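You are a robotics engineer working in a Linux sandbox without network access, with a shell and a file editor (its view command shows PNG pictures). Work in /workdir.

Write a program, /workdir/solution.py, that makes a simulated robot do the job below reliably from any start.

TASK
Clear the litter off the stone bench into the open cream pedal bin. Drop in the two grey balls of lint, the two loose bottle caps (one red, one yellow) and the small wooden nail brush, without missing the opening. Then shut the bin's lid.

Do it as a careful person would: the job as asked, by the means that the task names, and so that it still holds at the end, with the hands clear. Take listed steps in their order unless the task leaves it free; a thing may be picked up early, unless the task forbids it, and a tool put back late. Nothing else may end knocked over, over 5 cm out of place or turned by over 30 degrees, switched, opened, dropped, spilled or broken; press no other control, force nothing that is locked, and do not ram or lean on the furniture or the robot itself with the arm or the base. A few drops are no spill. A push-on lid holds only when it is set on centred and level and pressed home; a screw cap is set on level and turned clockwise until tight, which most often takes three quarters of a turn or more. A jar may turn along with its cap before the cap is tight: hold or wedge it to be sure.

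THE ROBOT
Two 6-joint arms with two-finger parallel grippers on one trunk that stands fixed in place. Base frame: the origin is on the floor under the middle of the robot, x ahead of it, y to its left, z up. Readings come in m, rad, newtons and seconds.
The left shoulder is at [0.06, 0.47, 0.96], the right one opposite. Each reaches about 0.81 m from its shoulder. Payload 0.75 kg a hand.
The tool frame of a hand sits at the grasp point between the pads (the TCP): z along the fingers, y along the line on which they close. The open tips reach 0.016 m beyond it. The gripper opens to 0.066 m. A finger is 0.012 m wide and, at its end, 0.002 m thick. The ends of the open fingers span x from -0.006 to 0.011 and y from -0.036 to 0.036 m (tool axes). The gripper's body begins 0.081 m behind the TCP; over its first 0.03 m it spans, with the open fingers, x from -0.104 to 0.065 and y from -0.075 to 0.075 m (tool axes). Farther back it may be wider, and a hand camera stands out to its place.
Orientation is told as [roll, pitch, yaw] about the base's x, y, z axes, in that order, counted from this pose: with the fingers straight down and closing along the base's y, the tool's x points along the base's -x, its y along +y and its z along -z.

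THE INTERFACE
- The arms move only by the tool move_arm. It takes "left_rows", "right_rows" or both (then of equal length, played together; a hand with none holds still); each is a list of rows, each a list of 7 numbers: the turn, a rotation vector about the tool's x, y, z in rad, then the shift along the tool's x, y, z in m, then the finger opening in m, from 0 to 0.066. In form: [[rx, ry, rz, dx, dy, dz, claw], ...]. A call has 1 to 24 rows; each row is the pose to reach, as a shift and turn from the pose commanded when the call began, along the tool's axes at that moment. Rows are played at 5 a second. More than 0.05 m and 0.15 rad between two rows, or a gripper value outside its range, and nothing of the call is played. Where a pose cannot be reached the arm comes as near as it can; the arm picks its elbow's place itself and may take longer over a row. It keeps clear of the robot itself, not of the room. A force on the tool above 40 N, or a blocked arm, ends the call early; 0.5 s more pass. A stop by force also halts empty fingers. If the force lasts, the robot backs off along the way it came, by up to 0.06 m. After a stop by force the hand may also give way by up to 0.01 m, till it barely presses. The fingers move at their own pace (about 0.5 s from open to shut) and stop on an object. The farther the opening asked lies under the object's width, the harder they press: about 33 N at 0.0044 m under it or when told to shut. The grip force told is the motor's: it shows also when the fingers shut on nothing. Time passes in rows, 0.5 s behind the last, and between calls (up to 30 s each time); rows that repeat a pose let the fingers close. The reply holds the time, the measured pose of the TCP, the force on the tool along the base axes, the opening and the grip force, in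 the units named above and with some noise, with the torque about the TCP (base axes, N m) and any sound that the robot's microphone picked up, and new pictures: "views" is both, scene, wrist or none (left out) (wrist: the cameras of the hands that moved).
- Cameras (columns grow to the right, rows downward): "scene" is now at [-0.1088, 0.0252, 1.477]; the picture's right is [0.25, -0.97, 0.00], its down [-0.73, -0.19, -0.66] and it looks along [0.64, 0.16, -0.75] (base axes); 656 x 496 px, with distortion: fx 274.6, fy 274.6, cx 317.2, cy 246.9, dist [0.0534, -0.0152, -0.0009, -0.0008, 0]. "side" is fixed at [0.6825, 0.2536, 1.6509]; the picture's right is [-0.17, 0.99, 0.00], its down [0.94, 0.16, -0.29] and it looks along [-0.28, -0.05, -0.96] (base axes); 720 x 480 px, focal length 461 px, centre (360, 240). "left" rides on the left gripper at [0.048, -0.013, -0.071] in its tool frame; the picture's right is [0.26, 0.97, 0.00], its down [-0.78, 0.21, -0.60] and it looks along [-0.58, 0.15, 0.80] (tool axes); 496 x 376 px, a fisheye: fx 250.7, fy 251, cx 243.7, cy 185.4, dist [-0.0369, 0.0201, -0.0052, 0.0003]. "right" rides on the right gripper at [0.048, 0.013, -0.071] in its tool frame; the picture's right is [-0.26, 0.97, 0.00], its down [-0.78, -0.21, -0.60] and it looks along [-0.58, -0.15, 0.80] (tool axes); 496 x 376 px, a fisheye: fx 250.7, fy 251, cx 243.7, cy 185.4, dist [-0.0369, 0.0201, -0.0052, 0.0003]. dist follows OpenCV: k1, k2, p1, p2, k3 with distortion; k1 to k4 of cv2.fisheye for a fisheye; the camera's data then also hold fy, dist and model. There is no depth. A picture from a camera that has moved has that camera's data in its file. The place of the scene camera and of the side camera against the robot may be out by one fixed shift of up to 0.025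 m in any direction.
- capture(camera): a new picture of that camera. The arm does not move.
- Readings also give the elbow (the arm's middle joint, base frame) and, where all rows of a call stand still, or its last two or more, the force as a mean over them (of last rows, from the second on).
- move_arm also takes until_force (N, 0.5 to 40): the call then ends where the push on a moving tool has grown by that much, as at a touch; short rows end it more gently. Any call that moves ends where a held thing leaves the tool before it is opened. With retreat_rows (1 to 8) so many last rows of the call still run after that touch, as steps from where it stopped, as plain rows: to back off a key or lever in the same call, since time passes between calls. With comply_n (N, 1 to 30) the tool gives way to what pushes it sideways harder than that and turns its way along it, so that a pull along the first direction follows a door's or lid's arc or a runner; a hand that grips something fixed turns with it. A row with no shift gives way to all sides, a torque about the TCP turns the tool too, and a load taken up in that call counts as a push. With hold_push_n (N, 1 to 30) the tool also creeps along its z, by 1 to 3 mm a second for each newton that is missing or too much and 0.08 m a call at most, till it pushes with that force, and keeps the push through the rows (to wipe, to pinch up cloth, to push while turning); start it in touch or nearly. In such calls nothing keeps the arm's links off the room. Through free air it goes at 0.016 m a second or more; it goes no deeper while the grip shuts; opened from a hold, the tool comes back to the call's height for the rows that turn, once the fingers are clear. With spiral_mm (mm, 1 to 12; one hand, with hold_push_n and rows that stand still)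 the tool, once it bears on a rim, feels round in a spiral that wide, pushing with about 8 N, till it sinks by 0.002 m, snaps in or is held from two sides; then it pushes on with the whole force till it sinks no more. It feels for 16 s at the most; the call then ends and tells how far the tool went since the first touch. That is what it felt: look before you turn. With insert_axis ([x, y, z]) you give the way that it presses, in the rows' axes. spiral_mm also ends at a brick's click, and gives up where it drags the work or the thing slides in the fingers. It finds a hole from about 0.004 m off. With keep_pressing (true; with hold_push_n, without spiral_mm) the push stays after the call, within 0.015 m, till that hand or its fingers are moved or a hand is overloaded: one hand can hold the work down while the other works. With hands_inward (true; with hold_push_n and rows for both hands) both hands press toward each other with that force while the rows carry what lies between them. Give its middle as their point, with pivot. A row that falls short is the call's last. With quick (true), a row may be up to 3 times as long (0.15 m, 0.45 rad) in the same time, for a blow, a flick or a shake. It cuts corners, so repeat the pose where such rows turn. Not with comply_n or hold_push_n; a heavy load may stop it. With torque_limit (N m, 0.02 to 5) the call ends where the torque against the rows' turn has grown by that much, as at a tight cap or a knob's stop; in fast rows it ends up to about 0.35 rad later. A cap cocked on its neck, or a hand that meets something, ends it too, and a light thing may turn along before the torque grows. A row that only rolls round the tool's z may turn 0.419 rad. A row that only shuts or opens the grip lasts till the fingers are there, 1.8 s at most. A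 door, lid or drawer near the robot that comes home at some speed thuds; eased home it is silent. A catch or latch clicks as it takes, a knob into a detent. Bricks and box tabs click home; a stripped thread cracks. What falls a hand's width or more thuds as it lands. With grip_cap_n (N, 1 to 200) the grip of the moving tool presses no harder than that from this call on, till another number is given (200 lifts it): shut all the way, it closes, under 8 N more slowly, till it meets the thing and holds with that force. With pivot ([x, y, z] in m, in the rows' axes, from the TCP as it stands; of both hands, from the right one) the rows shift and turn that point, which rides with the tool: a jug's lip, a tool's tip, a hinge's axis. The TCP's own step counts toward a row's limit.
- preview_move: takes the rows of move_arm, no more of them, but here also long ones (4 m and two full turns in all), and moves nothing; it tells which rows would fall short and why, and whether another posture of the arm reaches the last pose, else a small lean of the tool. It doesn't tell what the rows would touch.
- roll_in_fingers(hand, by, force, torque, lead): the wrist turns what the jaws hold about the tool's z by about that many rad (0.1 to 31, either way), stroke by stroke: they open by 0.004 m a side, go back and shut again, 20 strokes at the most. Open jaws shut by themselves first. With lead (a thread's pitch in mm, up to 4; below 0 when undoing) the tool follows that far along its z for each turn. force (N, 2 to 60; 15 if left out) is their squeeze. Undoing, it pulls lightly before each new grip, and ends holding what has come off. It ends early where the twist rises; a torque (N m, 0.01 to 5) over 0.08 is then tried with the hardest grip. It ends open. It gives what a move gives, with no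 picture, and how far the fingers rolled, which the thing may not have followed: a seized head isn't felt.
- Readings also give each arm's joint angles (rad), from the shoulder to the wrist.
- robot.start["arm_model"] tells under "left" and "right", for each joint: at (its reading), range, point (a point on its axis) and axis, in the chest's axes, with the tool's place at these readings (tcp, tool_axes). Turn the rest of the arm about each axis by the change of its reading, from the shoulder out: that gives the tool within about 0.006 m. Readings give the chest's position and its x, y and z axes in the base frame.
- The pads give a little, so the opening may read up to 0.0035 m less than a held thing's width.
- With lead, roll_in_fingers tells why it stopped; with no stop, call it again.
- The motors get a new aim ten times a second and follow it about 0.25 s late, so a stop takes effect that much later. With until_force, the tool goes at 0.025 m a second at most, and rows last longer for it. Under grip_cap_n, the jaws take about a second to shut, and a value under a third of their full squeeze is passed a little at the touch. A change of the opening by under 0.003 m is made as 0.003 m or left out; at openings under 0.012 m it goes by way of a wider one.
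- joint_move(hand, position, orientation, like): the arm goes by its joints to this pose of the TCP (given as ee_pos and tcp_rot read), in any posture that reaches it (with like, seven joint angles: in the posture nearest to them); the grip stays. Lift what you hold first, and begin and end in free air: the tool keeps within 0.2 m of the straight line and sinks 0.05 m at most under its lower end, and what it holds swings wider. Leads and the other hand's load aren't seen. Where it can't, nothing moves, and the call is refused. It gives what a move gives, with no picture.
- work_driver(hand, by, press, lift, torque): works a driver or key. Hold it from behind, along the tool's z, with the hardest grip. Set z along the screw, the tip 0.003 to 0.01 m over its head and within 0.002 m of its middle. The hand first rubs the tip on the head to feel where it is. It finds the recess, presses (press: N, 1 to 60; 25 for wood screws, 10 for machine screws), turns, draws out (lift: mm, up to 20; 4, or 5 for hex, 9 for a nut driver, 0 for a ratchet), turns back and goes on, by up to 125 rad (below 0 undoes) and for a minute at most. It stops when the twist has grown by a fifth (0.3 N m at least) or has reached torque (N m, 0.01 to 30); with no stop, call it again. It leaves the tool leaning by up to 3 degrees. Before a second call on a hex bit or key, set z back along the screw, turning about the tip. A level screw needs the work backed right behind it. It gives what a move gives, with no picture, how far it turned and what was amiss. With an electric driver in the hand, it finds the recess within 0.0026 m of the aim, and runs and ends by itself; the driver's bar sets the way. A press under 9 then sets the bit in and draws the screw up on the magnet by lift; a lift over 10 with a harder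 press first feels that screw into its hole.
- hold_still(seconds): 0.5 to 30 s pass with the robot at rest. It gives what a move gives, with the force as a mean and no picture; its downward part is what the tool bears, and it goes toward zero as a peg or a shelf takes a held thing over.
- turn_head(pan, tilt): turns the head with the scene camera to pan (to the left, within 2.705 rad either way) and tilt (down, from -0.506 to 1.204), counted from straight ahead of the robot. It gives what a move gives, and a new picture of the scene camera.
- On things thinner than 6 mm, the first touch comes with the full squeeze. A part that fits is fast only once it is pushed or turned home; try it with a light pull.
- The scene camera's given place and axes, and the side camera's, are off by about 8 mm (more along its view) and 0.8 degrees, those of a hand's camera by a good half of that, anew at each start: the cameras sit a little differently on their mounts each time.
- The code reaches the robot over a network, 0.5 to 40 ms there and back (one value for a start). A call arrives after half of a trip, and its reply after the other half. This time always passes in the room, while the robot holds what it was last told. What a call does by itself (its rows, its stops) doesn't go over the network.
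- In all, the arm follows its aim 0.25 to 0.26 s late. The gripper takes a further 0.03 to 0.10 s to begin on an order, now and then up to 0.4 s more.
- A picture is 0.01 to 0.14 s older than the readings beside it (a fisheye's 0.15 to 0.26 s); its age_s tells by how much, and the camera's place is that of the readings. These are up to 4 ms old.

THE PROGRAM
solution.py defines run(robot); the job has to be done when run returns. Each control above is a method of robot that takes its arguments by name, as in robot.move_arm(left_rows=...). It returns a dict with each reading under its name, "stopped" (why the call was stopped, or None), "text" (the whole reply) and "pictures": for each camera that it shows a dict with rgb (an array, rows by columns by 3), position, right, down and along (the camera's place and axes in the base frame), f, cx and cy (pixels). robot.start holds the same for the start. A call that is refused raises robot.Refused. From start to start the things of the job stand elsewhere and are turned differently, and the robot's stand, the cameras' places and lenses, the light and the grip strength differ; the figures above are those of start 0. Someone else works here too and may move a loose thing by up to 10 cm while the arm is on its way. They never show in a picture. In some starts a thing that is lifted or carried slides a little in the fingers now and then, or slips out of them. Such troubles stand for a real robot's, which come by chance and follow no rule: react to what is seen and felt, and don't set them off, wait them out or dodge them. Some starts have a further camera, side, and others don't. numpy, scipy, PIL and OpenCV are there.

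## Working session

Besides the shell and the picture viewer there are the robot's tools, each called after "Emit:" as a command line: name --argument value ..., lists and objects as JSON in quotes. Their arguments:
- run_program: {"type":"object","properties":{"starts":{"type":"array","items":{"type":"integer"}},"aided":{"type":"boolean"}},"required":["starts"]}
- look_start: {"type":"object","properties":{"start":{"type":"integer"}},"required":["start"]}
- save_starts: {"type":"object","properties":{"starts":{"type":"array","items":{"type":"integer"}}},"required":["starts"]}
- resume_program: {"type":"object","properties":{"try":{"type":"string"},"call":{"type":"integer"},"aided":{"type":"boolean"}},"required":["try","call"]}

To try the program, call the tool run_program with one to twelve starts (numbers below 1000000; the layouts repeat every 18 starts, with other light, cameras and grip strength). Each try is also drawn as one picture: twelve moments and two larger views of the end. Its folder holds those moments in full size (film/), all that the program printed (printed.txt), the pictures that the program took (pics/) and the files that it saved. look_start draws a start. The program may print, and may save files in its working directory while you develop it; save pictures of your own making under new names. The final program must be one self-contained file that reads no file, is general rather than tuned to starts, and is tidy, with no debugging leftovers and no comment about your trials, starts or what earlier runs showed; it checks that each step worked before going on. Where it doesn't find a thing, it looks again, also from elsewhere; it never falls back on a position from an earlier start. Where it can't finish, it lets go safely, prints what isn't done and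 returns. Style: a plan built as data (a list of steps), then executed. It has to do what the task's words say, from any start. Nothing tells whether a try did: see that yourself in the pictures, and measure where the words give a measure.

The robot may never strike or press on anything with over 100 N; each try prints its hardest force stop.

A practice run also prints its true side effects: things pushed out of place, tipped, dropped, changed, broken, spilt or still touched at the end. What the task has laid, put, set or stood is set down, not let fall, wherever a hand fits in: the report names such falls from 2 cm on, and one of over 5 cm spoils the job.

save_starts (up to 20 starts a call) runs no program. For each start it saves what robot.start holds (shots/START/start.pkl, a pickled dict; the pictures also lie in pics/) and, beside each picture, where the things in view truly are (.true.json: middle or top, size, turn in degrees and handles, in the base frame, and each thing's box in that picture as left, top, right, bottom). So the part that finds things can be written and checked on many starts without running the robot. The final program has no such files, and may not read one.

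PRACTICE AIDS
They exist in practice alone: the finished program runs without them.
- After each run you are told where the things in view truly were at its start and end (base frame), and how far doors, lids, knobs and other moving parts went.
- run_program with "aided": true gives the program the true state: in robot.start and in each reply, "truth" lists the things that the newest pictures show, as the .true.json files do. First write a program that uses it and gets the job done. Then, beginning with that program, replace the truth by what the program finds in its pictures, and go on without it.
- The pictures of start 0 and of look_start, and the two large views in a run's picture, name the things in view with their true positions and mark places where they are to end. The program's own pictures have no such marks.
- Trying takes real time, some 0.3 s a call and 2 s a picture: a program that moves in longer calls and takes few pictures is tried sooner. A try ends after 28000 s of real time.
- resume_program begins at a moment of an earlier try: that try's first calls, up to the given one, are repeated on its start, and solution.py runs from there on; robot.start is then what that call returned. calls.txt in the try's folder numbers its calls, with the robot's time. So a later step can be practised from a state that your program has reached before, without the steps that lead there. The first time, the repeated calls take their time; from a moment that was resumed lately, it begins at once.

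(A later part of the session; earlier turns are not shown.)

View /workdir/runs/017_start139/film.png

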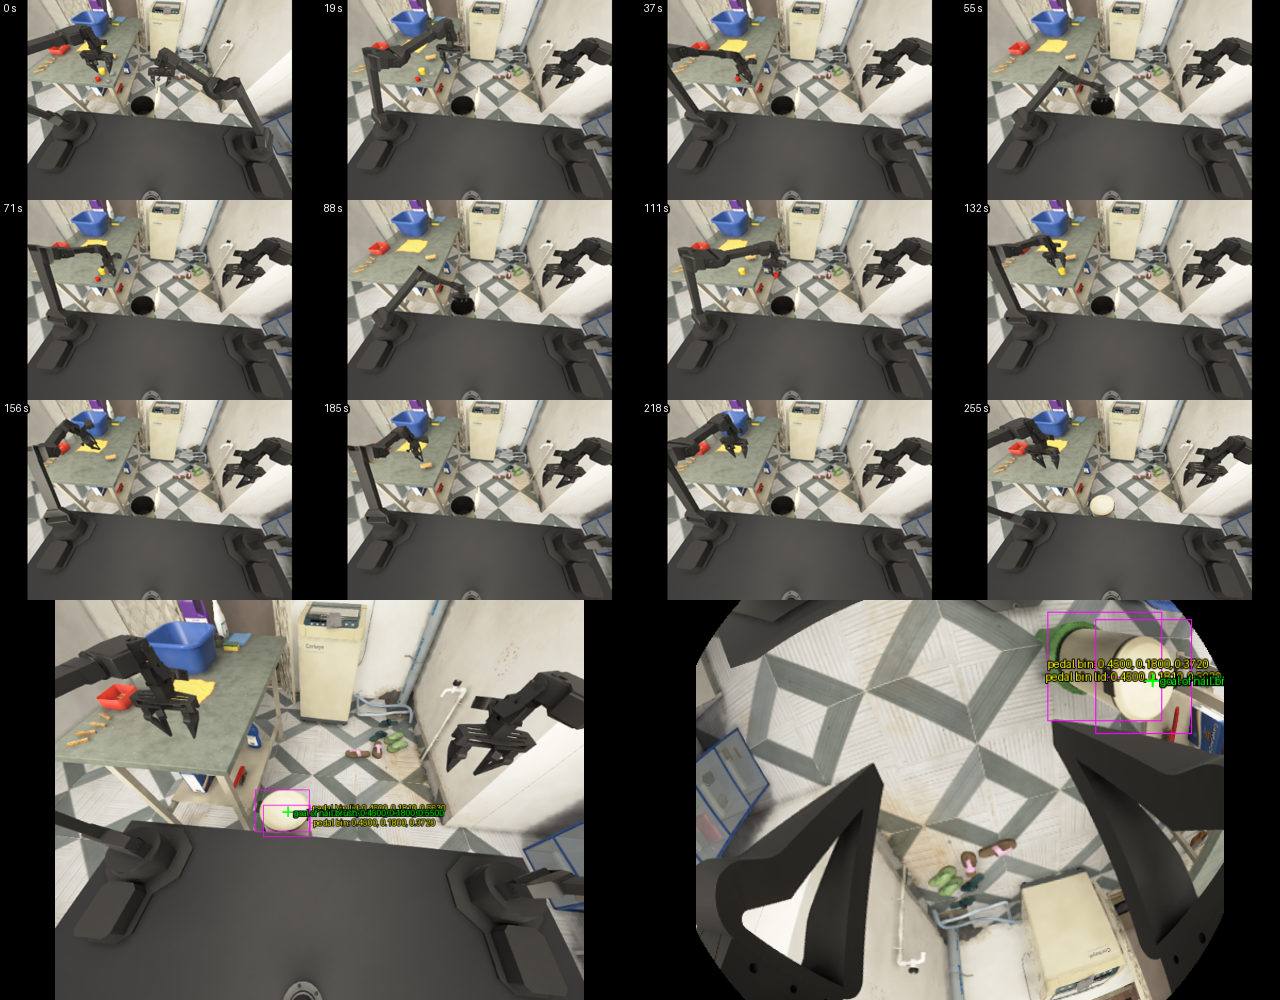

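Emit:
run_program --starts '[20016,31411,47702,58215,69304,70457,81168,92635,103976,214857,325738,436619]'

```text
start 20016: the program ran to its end; ended at 234 s after 193 calls; force stops 0; side effects: none; picture: runs/018_start20016/film.png
truly, at the start (base frame, m): ball of lint middle [0.448, 0.421, 0.858]; pedal bin middle [0.45, 0.18, 0.372], turned -180.0 degrees; ball of lint middle [0.53, 0.417, 0.859]; lid middle [0.45, 0.5, 0.864], turned -90.0 degrees; lid middle [0.54, 0.5, 0.868], turned -90.0 degrees; nail brush middle [0.7, 0.445, 0.867], turned 17.0 degrees; pedal bin lid middle [0.45, 0.032, 0.674], turned to 94.0 degrees (shut 0.0, open 94.0)
truly, at the end (base frame, m): ball of lint middle [0.504, 0.19, 0.232]; pedal bin middle [0.45, 0.18, 0.372], turned 180.0 degrees; ball of lint middle [0.396, 0.258, 0.232]; lid middle [0.439, 0.249, 0.242], turned 180.0 degrees; lid middle [0.482, 0.091, 0.249], turned -160.0 degrees; nail brush middle [0.435, 0.115, 0.241], turned 16.0 degrees; pedal bin lid middle [0.45, 0.181, 0.563], turned to -0.0 degrees (shut 0.0, open 94.0)
truly, parts that move: pedal bin lid turns from 0 (shut) to 94 (open) degrees: 94 at the start, -0 to 94 on the way, -0 at the end; pedal turns from 0 (shut) to 6 (open) degrees: -0 at the start, -0 to -0 on the way, -0 at the end
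bench at height 0.847 with: ball of lint, red cap, nail brush, ball of lint, yellow cap
bin's rim at [0.436 0.179 0.531], radius 0.118, hinge towards 276 degrees, lid at 110
the ball of lint is in the bin
the ball of lint is in the bin
the red cap is in the bin
the yellow cap is in the bin
the nail brush is in the bin
the lid is shut
all done

start 31411: the program ran to its end; ended at 230 s after 196 calls; force stops 0; side effects: none; picture: runs/018_start31411/film.png
truly, at the start (base frame, m): ball of lint middle [0.448, 0.421, 0.858]; pedal bin middle [0.45, 0.18, 0.372], turned 180.0 degrees; ball of lint middle [0.53, 0.417, 0.859]; lid middle [0.45, 0.5, 0.864], turned -90.0 degrees; lid middle [0.54, 0.5, 0.868], turned -90.0 degrees; nail brush middle [0.724, 0.484, 0.867], turned 127.0 degrees; pedal bin lid middle [0.45, 0.032, 0.674], turned to 94.0 degrees (shut 0.0, open 94.0)
truly, at the end (base frame, m): ball of lint middle [0.528, 0.149, 0.232]; pedal bin middle [0.45, 0.18, 0.372], turned 180.0 degrees; ball of lint middle [0.478, 0.264, 0.233]; lid middle [0.523, 0.24, 0.238], turned -48.0 degrees; lid middle [0.521, 0.235, 0.242], turned -98.0 degrees; nail brush middle [0.391, 0.151, 0.241], turned 27.0 degrees; pedal bin lid middle [0.45, 0.181, 0.563], turned to -0.0 degrees (shut 0.0, open 94.0)
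truly, parts that move: pedal bin lid turns from 0 (shut) to 94 (open) degrees: 94 at the start, -0 to 94 on the way, -0 at the end; pedal turns from 0 (shut) to 6 (open) degrees: -0 at the start, -0 to -0 on the way, -0 at the end
bench at height 0.850 with: ball of lint, red cap, ball of lint, yellow cap, nail brush
bin's rim at [0.447 0.18  0.552], radius 0.114, hinge towards 273 degrees, lid at 102
the ball of lint is in the bin
the ball of lint is in the bin
the red cap is in the bin
the yellow cap is in the bin
the nail brush is in the bin
the lid is shut
all done

start 47702: the program ran to its end; ended at 236 s after 200 calls; force stops 0; side effects: none; picture: runs/018_start47702/film.png
truly, at the start (base frame, m): ball of lint middle [0.448, 0.421, 0.858]; pedal bin middle [0.45, 0.18, 0.372], turned 180.0 degrees; ball of lint middle [0.53, 0.417, 0.859]; lid middle [0.45, 0.5, 0.864], turned -90.0 degrees; lid middle [0.54, 0.5, 0.868], turned -90.0 degrees; nail brush middle [0.663, 0.488, 0.867], turned -48.0 degrees; pedal bin lid middle [0.45, 0.032, 0.674], turned to 94.0 degrees (shut 0.0, open 94.0)
truly, at the end (base frame, m): ball of lint middle [0.485, 0.274, 0.232]; pedal bin middle [0.45, 0.18, 0.372], turned 180.0 degrees; ball of lint middle [0.509, 0.148, 0.233]; lid middle [0.538, 0.218, 0.238], turned -134.0 degrees; lid middle [0.535, 0.215, 0.242], turned -90.0 degrees; nail brush middle [0.356, 0.161, 0.271], turned -70.0 degrees; pedal bin lid middle [0.45, 0.181, 0.563], turned to -0.0 degrees (shut 0.0, open 94.0)
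truly, parts that move: pedal bin lid turns from 0 (shut) to 94 (open) degrees: 94 at the start, -0 to 94 on the way, -0 at the end; pedal turns from 0 (shut) to 6 (open) degrees: -0 at the start, -0 to -0 on the way, -0 at the end
bench at height 0.853 with: ball of lint, red cap, nail brush, ball of lint, yellow cap
bin's rim at [0.461 0.18  0.546], radius 0.115, hinge towards 267 degrees, lid at 98
the ball of lint is in the bin
the ball of lint is in the bin
the red cap is in the bin
the yellow cap is in the bin
the nail brush is in the bin
the lid is shut
all done

start 58215: the program ran to its end; ended at 238 s after 200 calls; force stops 0; side effects: none; picture: runs/018_start58215/film.png
truly, at the start (base frame, m): ball of lint middle [0.398, 0.371, 0.858]; pedal bin middle [0.4, 0.13, 0.372], turned 180.0 degrees; ball of lint middle [0.48, 0.367, 0.859]; lid middle [0.4, 0.45, 0.864], turned -90.0 degrees; lid middle [0.49, 0.45, 0.868], turned -90.0 degrees; nail brush middle [0.668, 0.484, 0.867], turned -153.0 degrees; pedal bin lid middle [0.4, -0.018, 0.674], turned to 94.0 degrees (shut 0.0, open 94.0)
truly, at the end (base frame, m): ball of lint middle [0.473, 0.175, 0.232]; pedal bin middle [0.4, 0.13, 0.372], turned 180.0 degrees; ball of lint middle [0.333, 0.107, 0.232]; lid middle [0.417, 0.136, 0.238], turned -86.0 degrees; lid middle [0.418, 0.134, 0.242], turned -85.0 degrees; nail brush middle [0.399, 0.126, 0.277], turned -177.0 degrees; pedal bin lid middle [0.4, 0.131, 0.563], turned to -0.0 degrees (shut 0.0, open 94.0)
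truly, parts that move: pedal bin lid turns from 0 (shut) to 94 (open) degrees: 94 at the start, -0 to 94 on the way, -0 at the end; pedal turns from 0 (shut) to 6 (open) degrees: -0 at the start, -0 to -0 on the way, -0 at the end
bench at height 0.853 with: ball of lint, red cap, ball of lint, yellow cap, nail brush
bin's rim at [0.413 0.127 0.51 ], radius 0.124, hinge towards 267 degrees, lid at 110
the ball of lint is in the bin
the ball of lint is in the bin
the red cap is in the bin
the yellow cap is in the bin
the nail brush is in the bin
the lid is shut
all done

start 69304: the program ran to its end; ended at 227 s after 193 calls; force stops 0; side effects: none; picture: runs/018_start69304/film.png
truly, at the start (base frame, m): ball of lint middle [0.448, 0.421, 0.858]; pedal bin middle [0.45, 0.18, 0.372], turned 180.0 degrees; ball of lint middle [0.53, 0.417, 0.859]; lid middle [0.45, 0.5, 0.864], turned -90.0 degrees; lid middle [0.54, 0.5, 0.868], turned -90.0 degrees; nail brush middle [0.657, 0.432, 0.867], turned -104.0 degrees; pedal bin lid middle [0.45, 0.032, 0.674], turned to 94.0 degrees (shut 0.0, open 94.0)
truly, at the end (base frame, m): ball of lint middle [0.376, 0.244, 0.232]; pedal bin middle [0.45, 0.18, 0.372], turned 180.0 degrees; ball of lint middle [0.516, 0.182, 0.233]; lid middle [0.464, 0.185, 0.238], turned -98.0 degrees; lid middle [0.469, 0.184, 0.242], turned -92.0 degrees; nail brush middle [0.418, 0.243, 0.242], turned -125.0 degrees; pedal bin lid middle [0.45, 0.181, 0.563], turned to -0.0 degrees (shut 0.0, open 94.0)
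truly, parts that move: pedal bin lid turns from 0 (shut) to 94 (open) degrees: 94 at the start, -0 to 94 on the way, -0 at the end; pedal turns from 0 (shut) to 6 (open) degrees: -0 at the start, -0 to -0 on the way, -0 at the end
bench at height 0.850 with: ball of lint, red cap, nail brush, ball of lint, yellow cap
bin's rim at [0.451 0.177 0.555], radius 0.113, hinge towards 270 degrees, lid at 98
the ball of lint is in the bin
the ball of lint is in the bin
the red cap is in the bin
the yellow cap is in the bin
the nail brush is in the bin
the lid is shut
all done

start 70457: the program ran to its end; ended at 233 s after 203 calls; force stops 0; side effects: none; picture: runs/018_start70457/film.png
truly, at the start (base frame, m): ball of lint middle [0.448, 0.421, 0.858]; pedal bin middle [0.45, 0.18, 0.372], turned 180.0 degrees; ball of lint middle [0.53, 0.417, 0.859]; lid middle [0.45, 0.5, 0.864], turned -90.0 degrees; lid middle [0.54, 0.5, 0.868], turned -90.0 degrees; nail brush middle [0.668, 0.57, 0.867], turned 15.0 degrees; pedal bin lid middle [0.45, 0.032, 0.674], turned to 94.0 degrees (shut 0.0, open 94.0)
truly, at the end (base frame, m): ball of lint middle [0.468, 0.106, 0.232]; pedal bin middle [0.45, 0.18, 0.372], turned 180.0 degrees; ball of lint middle [0.51, 0.105, 0.233]; lid middle [0.532, 0.132, 0.238], turned 177.0 degrees; lid middle [0.405, 0.258, 0.242], turned 159.0 degrees; nail brush middle [0.42, 0.216, 0.242], turned -142.0 degrees; pedal bin lid middle [0.45, 0.181, 0.563], turned to -0.0 degrees (shut 0.0, open 94.0)
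truly, parts that move: pedal bin lid turns from 0 (shut) to 94 (open) degrees: 94 at the start, -0 to 94 on the way, -0 at the end; pedal turns from 0 (shut) to 6 (open) degrees: -0 at the start, -0 to -0 on the way, -0 at the end
bench at height 0.853 with: ball of lint, red cap, ball of lint, yellow cap, nail brush
bin's rim at [0.456 0.184 0.528], radius 0.119, hinge towards 267 degrees, lid at 102
the ball of lint is in the bin
the ball of lint is in the bin
the red cap is in the bin
the yellow cap is in the bin
the nail brush is in the bin
the lid is shut
all done

start 81168: the program ran to its end; ended at 235 s after 195 calls; force stops 0; side effects: none; picture: runs/018_start81168/film.png
truly, at the start (base frame, m): ball of lint middle [0.398, 0.371, 0.858]; pedal bin middle [0.4, 0.13, 0.372], turned 180.0 degrees; ball of lint middle [0.48, 0.367, 0.859]; lid middle [0.4, 0.45, 0.864], turned -90.0 degrees; lid middle [0.49, 0.45, 0.868], turned -90.0 degrees; nail brush middle [0.691, 0.445, 0.867], turned -159.0 degrees; pedal bin lid middle [0.4, -0.018, 0.674], turned to 94.0 degrees (shut 0.0, open 94.0)
truly, at the end (base frame, m): ball of lint middle [0.478, 0.188, 0.232]; pedal bin middle [0.4, 0.13, 0.372], turned 180.0 degrees; ball of lint middle [0.328, 0.074, 0.232]; lid middle [0.464, 0.148, 0.238], turned -89.0 degrees; lid middle [0.468, 0.149, 0.242], turned -107.0 degrees; nail brush middle [0.34, 0.126, 0.242], turned 0.0 degrees; pedal bin lid middle [0.4, 0.131, 0.563], turned to -0.0 degrees (shut 0.0, open 94.0)
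truly, parts that move: pedal bin lid turns from 0 (shut) to 94 (open) degrees: 94 at the start, -0 to 94 on the way, -0 at the end; pedal turns from 0 (shut) to 6 (open) degrees: -0 at the start, -0 to -0 on the way, -0 at the end
bench at height 0.853 with: ball of lint, red cap, ball of lint, yellow cap, nail brush
bin's rim at [0.411 0.125 0.556], radius 0.113, hinge towards 270 degrees, lid at 102
the ball of lint is in the bin
the ball of lint is in the bin
the red cap is in the bin
the yellow cap is in the bin
the nail brush is in the bin
the lid is shut
all done

start 92635: the program ran to its end; ended at 235 s after 196 calls; force stops 0; side effects: none; picture: runs/018_start92635/film.png
truly, at the start (base frame, m): ball of lint middle [0.398, 0.371, 0.858]; pedal bin middle [0.4, 0.13, 0.372], turned 180.0 degrees; ball of lint middle [0.48, 0.367, 0.859]; lid middle [0.4, 0.45, 0.864], turned -90.0 degrees; lid middle [0.49, 0.45, 0.868], turned -90.0 degrees; nail brush middle [0.617, 0.416, 0.867], turned -160.0 degrees; pedal bin lid middle [0.4, -0.018, 0.674], turned to 94.0 degrees (shut 0.0, open 94.0)
truly, at the end (base frame, m): ball of lint middle [0.427, 0.222, 0.232]; pedal bin middle [0.4, 0.13, 0.372], turned 180.0 degrees; ball of lint middle [0.468, 0.057, 0.234]; lid middle [0.349, 0.13, 0.238], turned -63.0 degrees; lid middle [0.475, 0.179, 0.242], turned -63.0 degrees; nail brush middle [0.438, 0.11, 0.241], turned 96.0 degrees; pedal bin lid middle [0.4, 0.131, 0.563], turned to -0.0 degrees (shut 0.0, open 94.0)
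truly, parts that move: pedal bin lid turns from 0 (shut) to 94 (open) degrees: 94 at the start, -0 to 94 on the way, -0 at the end; pedal turns from 0 (shut) to 6 (open) degrees: -0 at the start, -0 to -0 on the way, -0 at the end
bench at height 0.850 with: ball of lint, red cap, ball of lint, yellow cap, nail brush
bin's rim at [0.405 0.109 0.548], radius 0.114, hinge towards 273 degrees, lid at 106
the ball of lint is in the bin
the ball of lint is in the bin
the red cap is in the bin
the yellow cap is in the bin
the nail brush is in the bin
the lid is shut
all done

start 103976: the program ran to its end; ended at 233 s after 195 calls; force stops 0; side effects: none; picture: runs/018_start103976/film.png
truly, at the start (base frame, m): ball of lint middle [0.398, 0.371, 0.858]; pedal bin middle [0.4, 0.13, 0.372], turned 180.0 degrees; ball of lint middle [0.48, 0.367, 0.859]; lid middle [0.4, 0.45, 0.864], turned -90.0 degrees; lid middle [0.49, 0.45, 0.868], turned -90.0 degrees; nail brush middle [0.624, 0.535, 0.867], turned -101.0 degrees; pedal bin lid middle [0.4, -0.018, 0.674], turned to 94.0 degrees (shut 0.0, open 94.0)
truly, at the end (base frame, m): ball of lint middle [0.378, 0.204, 0.232]; pedal bin middle [0.4, 0.13, 0.372], turned 180.0 degrees; ball of lint middle [0.453, 0.052, 0.232]; lid middle [0.387, 0.132, 0.238], turned -80.0 degrees; lid middle [0.386, 0.137, 0.242], turned -76.0 degrees; nail brush middle [0.39, 0.132, 0.277], turned -159.0 degrees; pedal bin lid middle [0.4, 0.131, 0.563], turned to -0.0 degrees (shut 0.0, open 94.0)
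truly, parts that move: pedal bin lid turns from 0 (shut) to 94 (open) degrees: 94 at the start, -0 to 94 on the way, -0 at the end; pedal turns from 0 (shut) to 6 (open) degrees: -0 at the start, -0 to -0 on the way, -0 at the end
bench at height 0.848 with: ball of lint, red cap, ball of lint, yellow cap, nail brush
bin's rim at [0.392 0.119 0.553], radius 0.114, hinge towards 273 degrees, lid at 98
the ball of lint is in the bin
the ball of lint is in the bin
the red cap is in the bin
the yellow cap is in the bin
the nail brush is in the bin
the lid is shut
all done

start 214857: the program ran to its end; ended at 234 s after 198 calls; force stops 0; side effects: none; picture: runs/018_start214857/film.png
truly, at the start (base frame, m): ball of lint middle [0.448, 0.421, 0.858]; pedal bin middle [0.45, 0.18, 0.372], turned 180.0 degrees; ball of lint middle [0.53, 0.417, 0.859]; lid middle [0.45, 0.5, 0.864], turned -90.0 degrees; lid middle [0.54, 0.5, 0.868], turned -90.0 degrees; nail brush middle [0.671, 0.46, 0.867], turned 177.0 degrees; pedal bin lid middle [0.45, 0.032, 0.674], turned to 94.0 degrees (shut 0.0, open 94.0)
truly, at the end (base frame, m): ball of lint middle [0.354, 0.196, 0.232]; pedal bin middle [0.45, 0.18, 0.372], turned 180.0 degrees; ball of lint middle [0.425, 0.279, 0.234]; lid middle [0.463, 0.196, 0.238], turned -106.0 degrees; lid middle [0.466, 0.192, 0.242], turned -100.0 degrees; nail brush middle [0.456, 0.251, 0.241], turned -168.0 degrees; pedal bin lid middle [0.45, 0.181, 0.563], turned to -0.0 degrees (shut 0.0, open 94.0)
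truly, parts that move: pedal bin lid turns from 0 (shut) to 94 (open) degrees: 94 at the start, -0 to 94 on the way, -0 at the end; pedal turns from 0 (shut) to 6 (open) degrees: -0 at the start, -0 to -0 on the way, -0 at the end
bench at height 0.855 with: ball of lint, red cap, nail brush, ball of lint, yellow cap
bin's rim at [0.463 0.198 0.538], radius 0.117, hinge towards 264 degrees, lid at 106
the ball of lint is in the bin
the ball of lint is in the bin
the red cap is in the bin
the yellow cap is in the bin
the nail brush is in the bin
the lid is shut
all done

start 325738: the program ran to its end; ended at 232 s after 195 calls; force stops 0; side effects: none; picture: runs/018_start325738/film.png
truly, at the start (base frame, m): ball of lint middle [0.448, 0.421, 0.858]; pedal bin middle [0.45, 0.18, 0.372], turned 180.0 degrees; ball of lint middle [0.53, 0.417, 0.859]; lid middle [0.45, 0.5, 0.864], turned -90.0 degrees; lid middle [0.54, 0.5, 0.868], turned -90.0 degrees; nail brush middle [0.662, 0.497, 0.867], turned -17.0 degrees; pedal bin lid middle [0.45, 0.032, 0.674], turned to 94.0 degrees (shut 0.0, open 94.0)
truly, at the end (base frame, m): ball of lint middle [0.366, 0.117, 0.233]; pedal bin middle [0.45, 0.18, 0.372], turned 180.0 degrees; ball of lint middle [0.526, 0.116, 0.233]; lid middle [0.451, 0.271, 0.238], turned -99.0 degrees; lid middle [0.467, 0.092, 0.242], turned 132.0 degrees; nail brush middle [0.423, 0.119, 0.242], turned 26.0 degrees; pedal bin lid middle [0.45, 0.181, 0.563], turned to -0.0 degrees (shut 0.0, open 94.0)
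truly, parts that move: pedal bin lid turns from 0 (shut) to 94 (open) degrees: 94 at the start, -0 to 94 on the way, -0 at the end; pedal turns from 0 (shut) to 6 (open) degrees: -0 at the start, -0 to -0 on the way, -0 at the end
bench at height 0.847 with: ball of lint, red cap, nail brush, ball of lint, yellow cap
bin's rim at [0.437 0.173 0.534], radius 0.118, hinge towards 276 degrees, lid at 106
the ball of lint is in the bin
the ball of lint is in the bin
the red cap is in the bin
the yellow cap is in the bin
the nail brush is in the bin
the lid is shut
all done

start 436619: the program ran to its end; ended at 233 s after 198 calls; force stops 0; side effects: none; picture: runs/018_start436619/film.png
truly, at the start (base frame, m): ball of lint middle [0.398, 0.371, 0.858]; pedal bin middle [0.4, 0.13, 0.372], turned -180.0 degrees; ball of lint middle [0.48, 0.367, 0.859]; lid middle [0.4, 0.45, 0.864], turned -90.0 degrees; lid middle [0.49, 0.45, 0.868], turned -90.0 degrees; nail brush middle [0.613, 0.536, 0.867], turned 76.0 degrees; pedal bin lid middle [0.4, -0.018, 0.674], turned to 94.0 degrees (shut 0.0, open 94.0)
truly, at the end (base frame, m): ball of lint middle [0.428, 0.185, 0.232]; pedal bin middle [0.4, 0.13, 0.372], turned -180.0 degrees; ball of lint middle [0.478, 0.086, 0.233]; lid middle [0.453, 0.154, 0.238], turned -86.0 degrees; lid middle [0.456, 0.15, 0.242], turned -54.0 degrees; nail brush middle [0.353, 0.14, 0.241], turned -174.0 degrees; pedal bin lid middle [0.4, 0.131, 0.563], turned to -0.0 degrees (shut 0.0, open 94.0)
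truly, parts that move: pedal bin lid turns from 0 (shut) to 94 (open) degrees: 94 at the start, -0 to 94 on the way, -0 at the end; pedal turns from 0 (shut) to 6 (open) degrees: -0 at the start, -0 to -0 on the way, -0 at the end
bench at height 0.849 with: ball of lint, red cap, ball of lint, yellow cap, nail brush
bin's rim at [0.403 0.117 0.549], radius 0.114, hinge towards 270 degrees, lid at 102
the ball of lint is in the bin
the ball of lint is in the bin
the red cap is in the bin
the yellow cap is in the bin
the nail brush is in the bin
the lid is shut
all done
```

```bash
cd /workdir; cmp solution.py runs/018_start436619/solution.py && cmp solution.py runs/017_start132/solution.py && echo same as tested; grep -n -i -E "DBG|open\(|truth|pickle|start [0-9]|trial" solution.py; for d in runs/*_start100 runs/010_start109; do echo "== $d"; cat $d/printed.txt | cut -c1-200 | tail -16; done; echo; grep -l -i -E "slipped|not in the fingers|not between" runs/01[678]_*/printed.txt
```

```text
same as tested
== runs/007_start100
the nail brush is not between the fingers
nail brush at [0.672 0.498 0.833], reached within [-4.6  1.  16.3] mm
the nail brush is not between the fingers
nail brush at [0.676 0.499 0.833], reached within [-5.8  3.2 14.7] mm
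the nail brush is not between the fingers
nail brush at [0.674 0.498 0.834], reached within [-2.7  3.5 17.6] mm
the nail brush is not between the fingers
nail brush at [0.673 0.498 0.835], reached within [-7.9  1.  22.6] mm
the nail brush is not between the fingers
nail brush at [0.669 0.498 0.836], reached within [-10.5   2.4  24.4] mm
the nail brush is not between the fingers
nail brush at [0.672 0.499 0.834], reached within [-7.3  2.5 14.2] mm
the nail brush is not between the fingers
nail brush at [0.67  0.498 0.836], reached within [-5.1 -0.9  4. ] mm
cannot check bench: the bin's opening is not below the hand
not done: check bench; shut lid; withdraw
== runs/008_start100
  File "<frozen runpy>", line 88, in _run_code
  File "solution.py", line 1030, in run
    _run(spy)
    ~~~~^^^^^
  File "solution.py", line 980, in run
    getattr(job, step[0])(*step[1:])
    ~~~~~~~~~~~~~~~~~~~~~^^^^^^^^^^^
  File "solution.py", line 948, in shut_lid
    if not arm.step(place, arm.upright(place, yaw, spare=0.05), 0.012):
           ~~~~~~~~^^^^^^^^^^^^^^^^^^^^^^^^^^^^^^^^^^^^^^^^^^^^^^^^^^^
  File "solution.py", line 571, in step
    twist = Rotation.from_matrix(self.axes.T @ axes).as_rotvec()
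                                 ~~~~~~~~~~~~^~~~~~
ValueError: matmul: Input operand 1 does not have enough dimensions (has 0, gufunc core with signature (n?,k),(k,m?)->(n?,m?) requires 1)
== runs/010_start109
DBG dark 1.0
the ball of lint is in the bin
ball of lint at [0.532 0.416 0.851], reached within [ 0.1 -0.5  0.2] mm
DBG dark 1.0
DBG dark 1.0
the ball of lint is in the bin
red cap at [0.451 0.499 0.851], reached within [ 2.3  1.7 -0.3] mm
DBG dark 0.93705857
DBG dark 0.975
the red cap is in the bin
yellow cap at [0.541 0.5   0.852], reached within [-0.  -0.4  1.3] mm
DBG dark 0.94890094
DBG dark 0.9576534
the yellow cap is in the bin
cannot check bench: some litter stays on it
not done: throw away the nail brush; check bench; shut lid; withdraw
```

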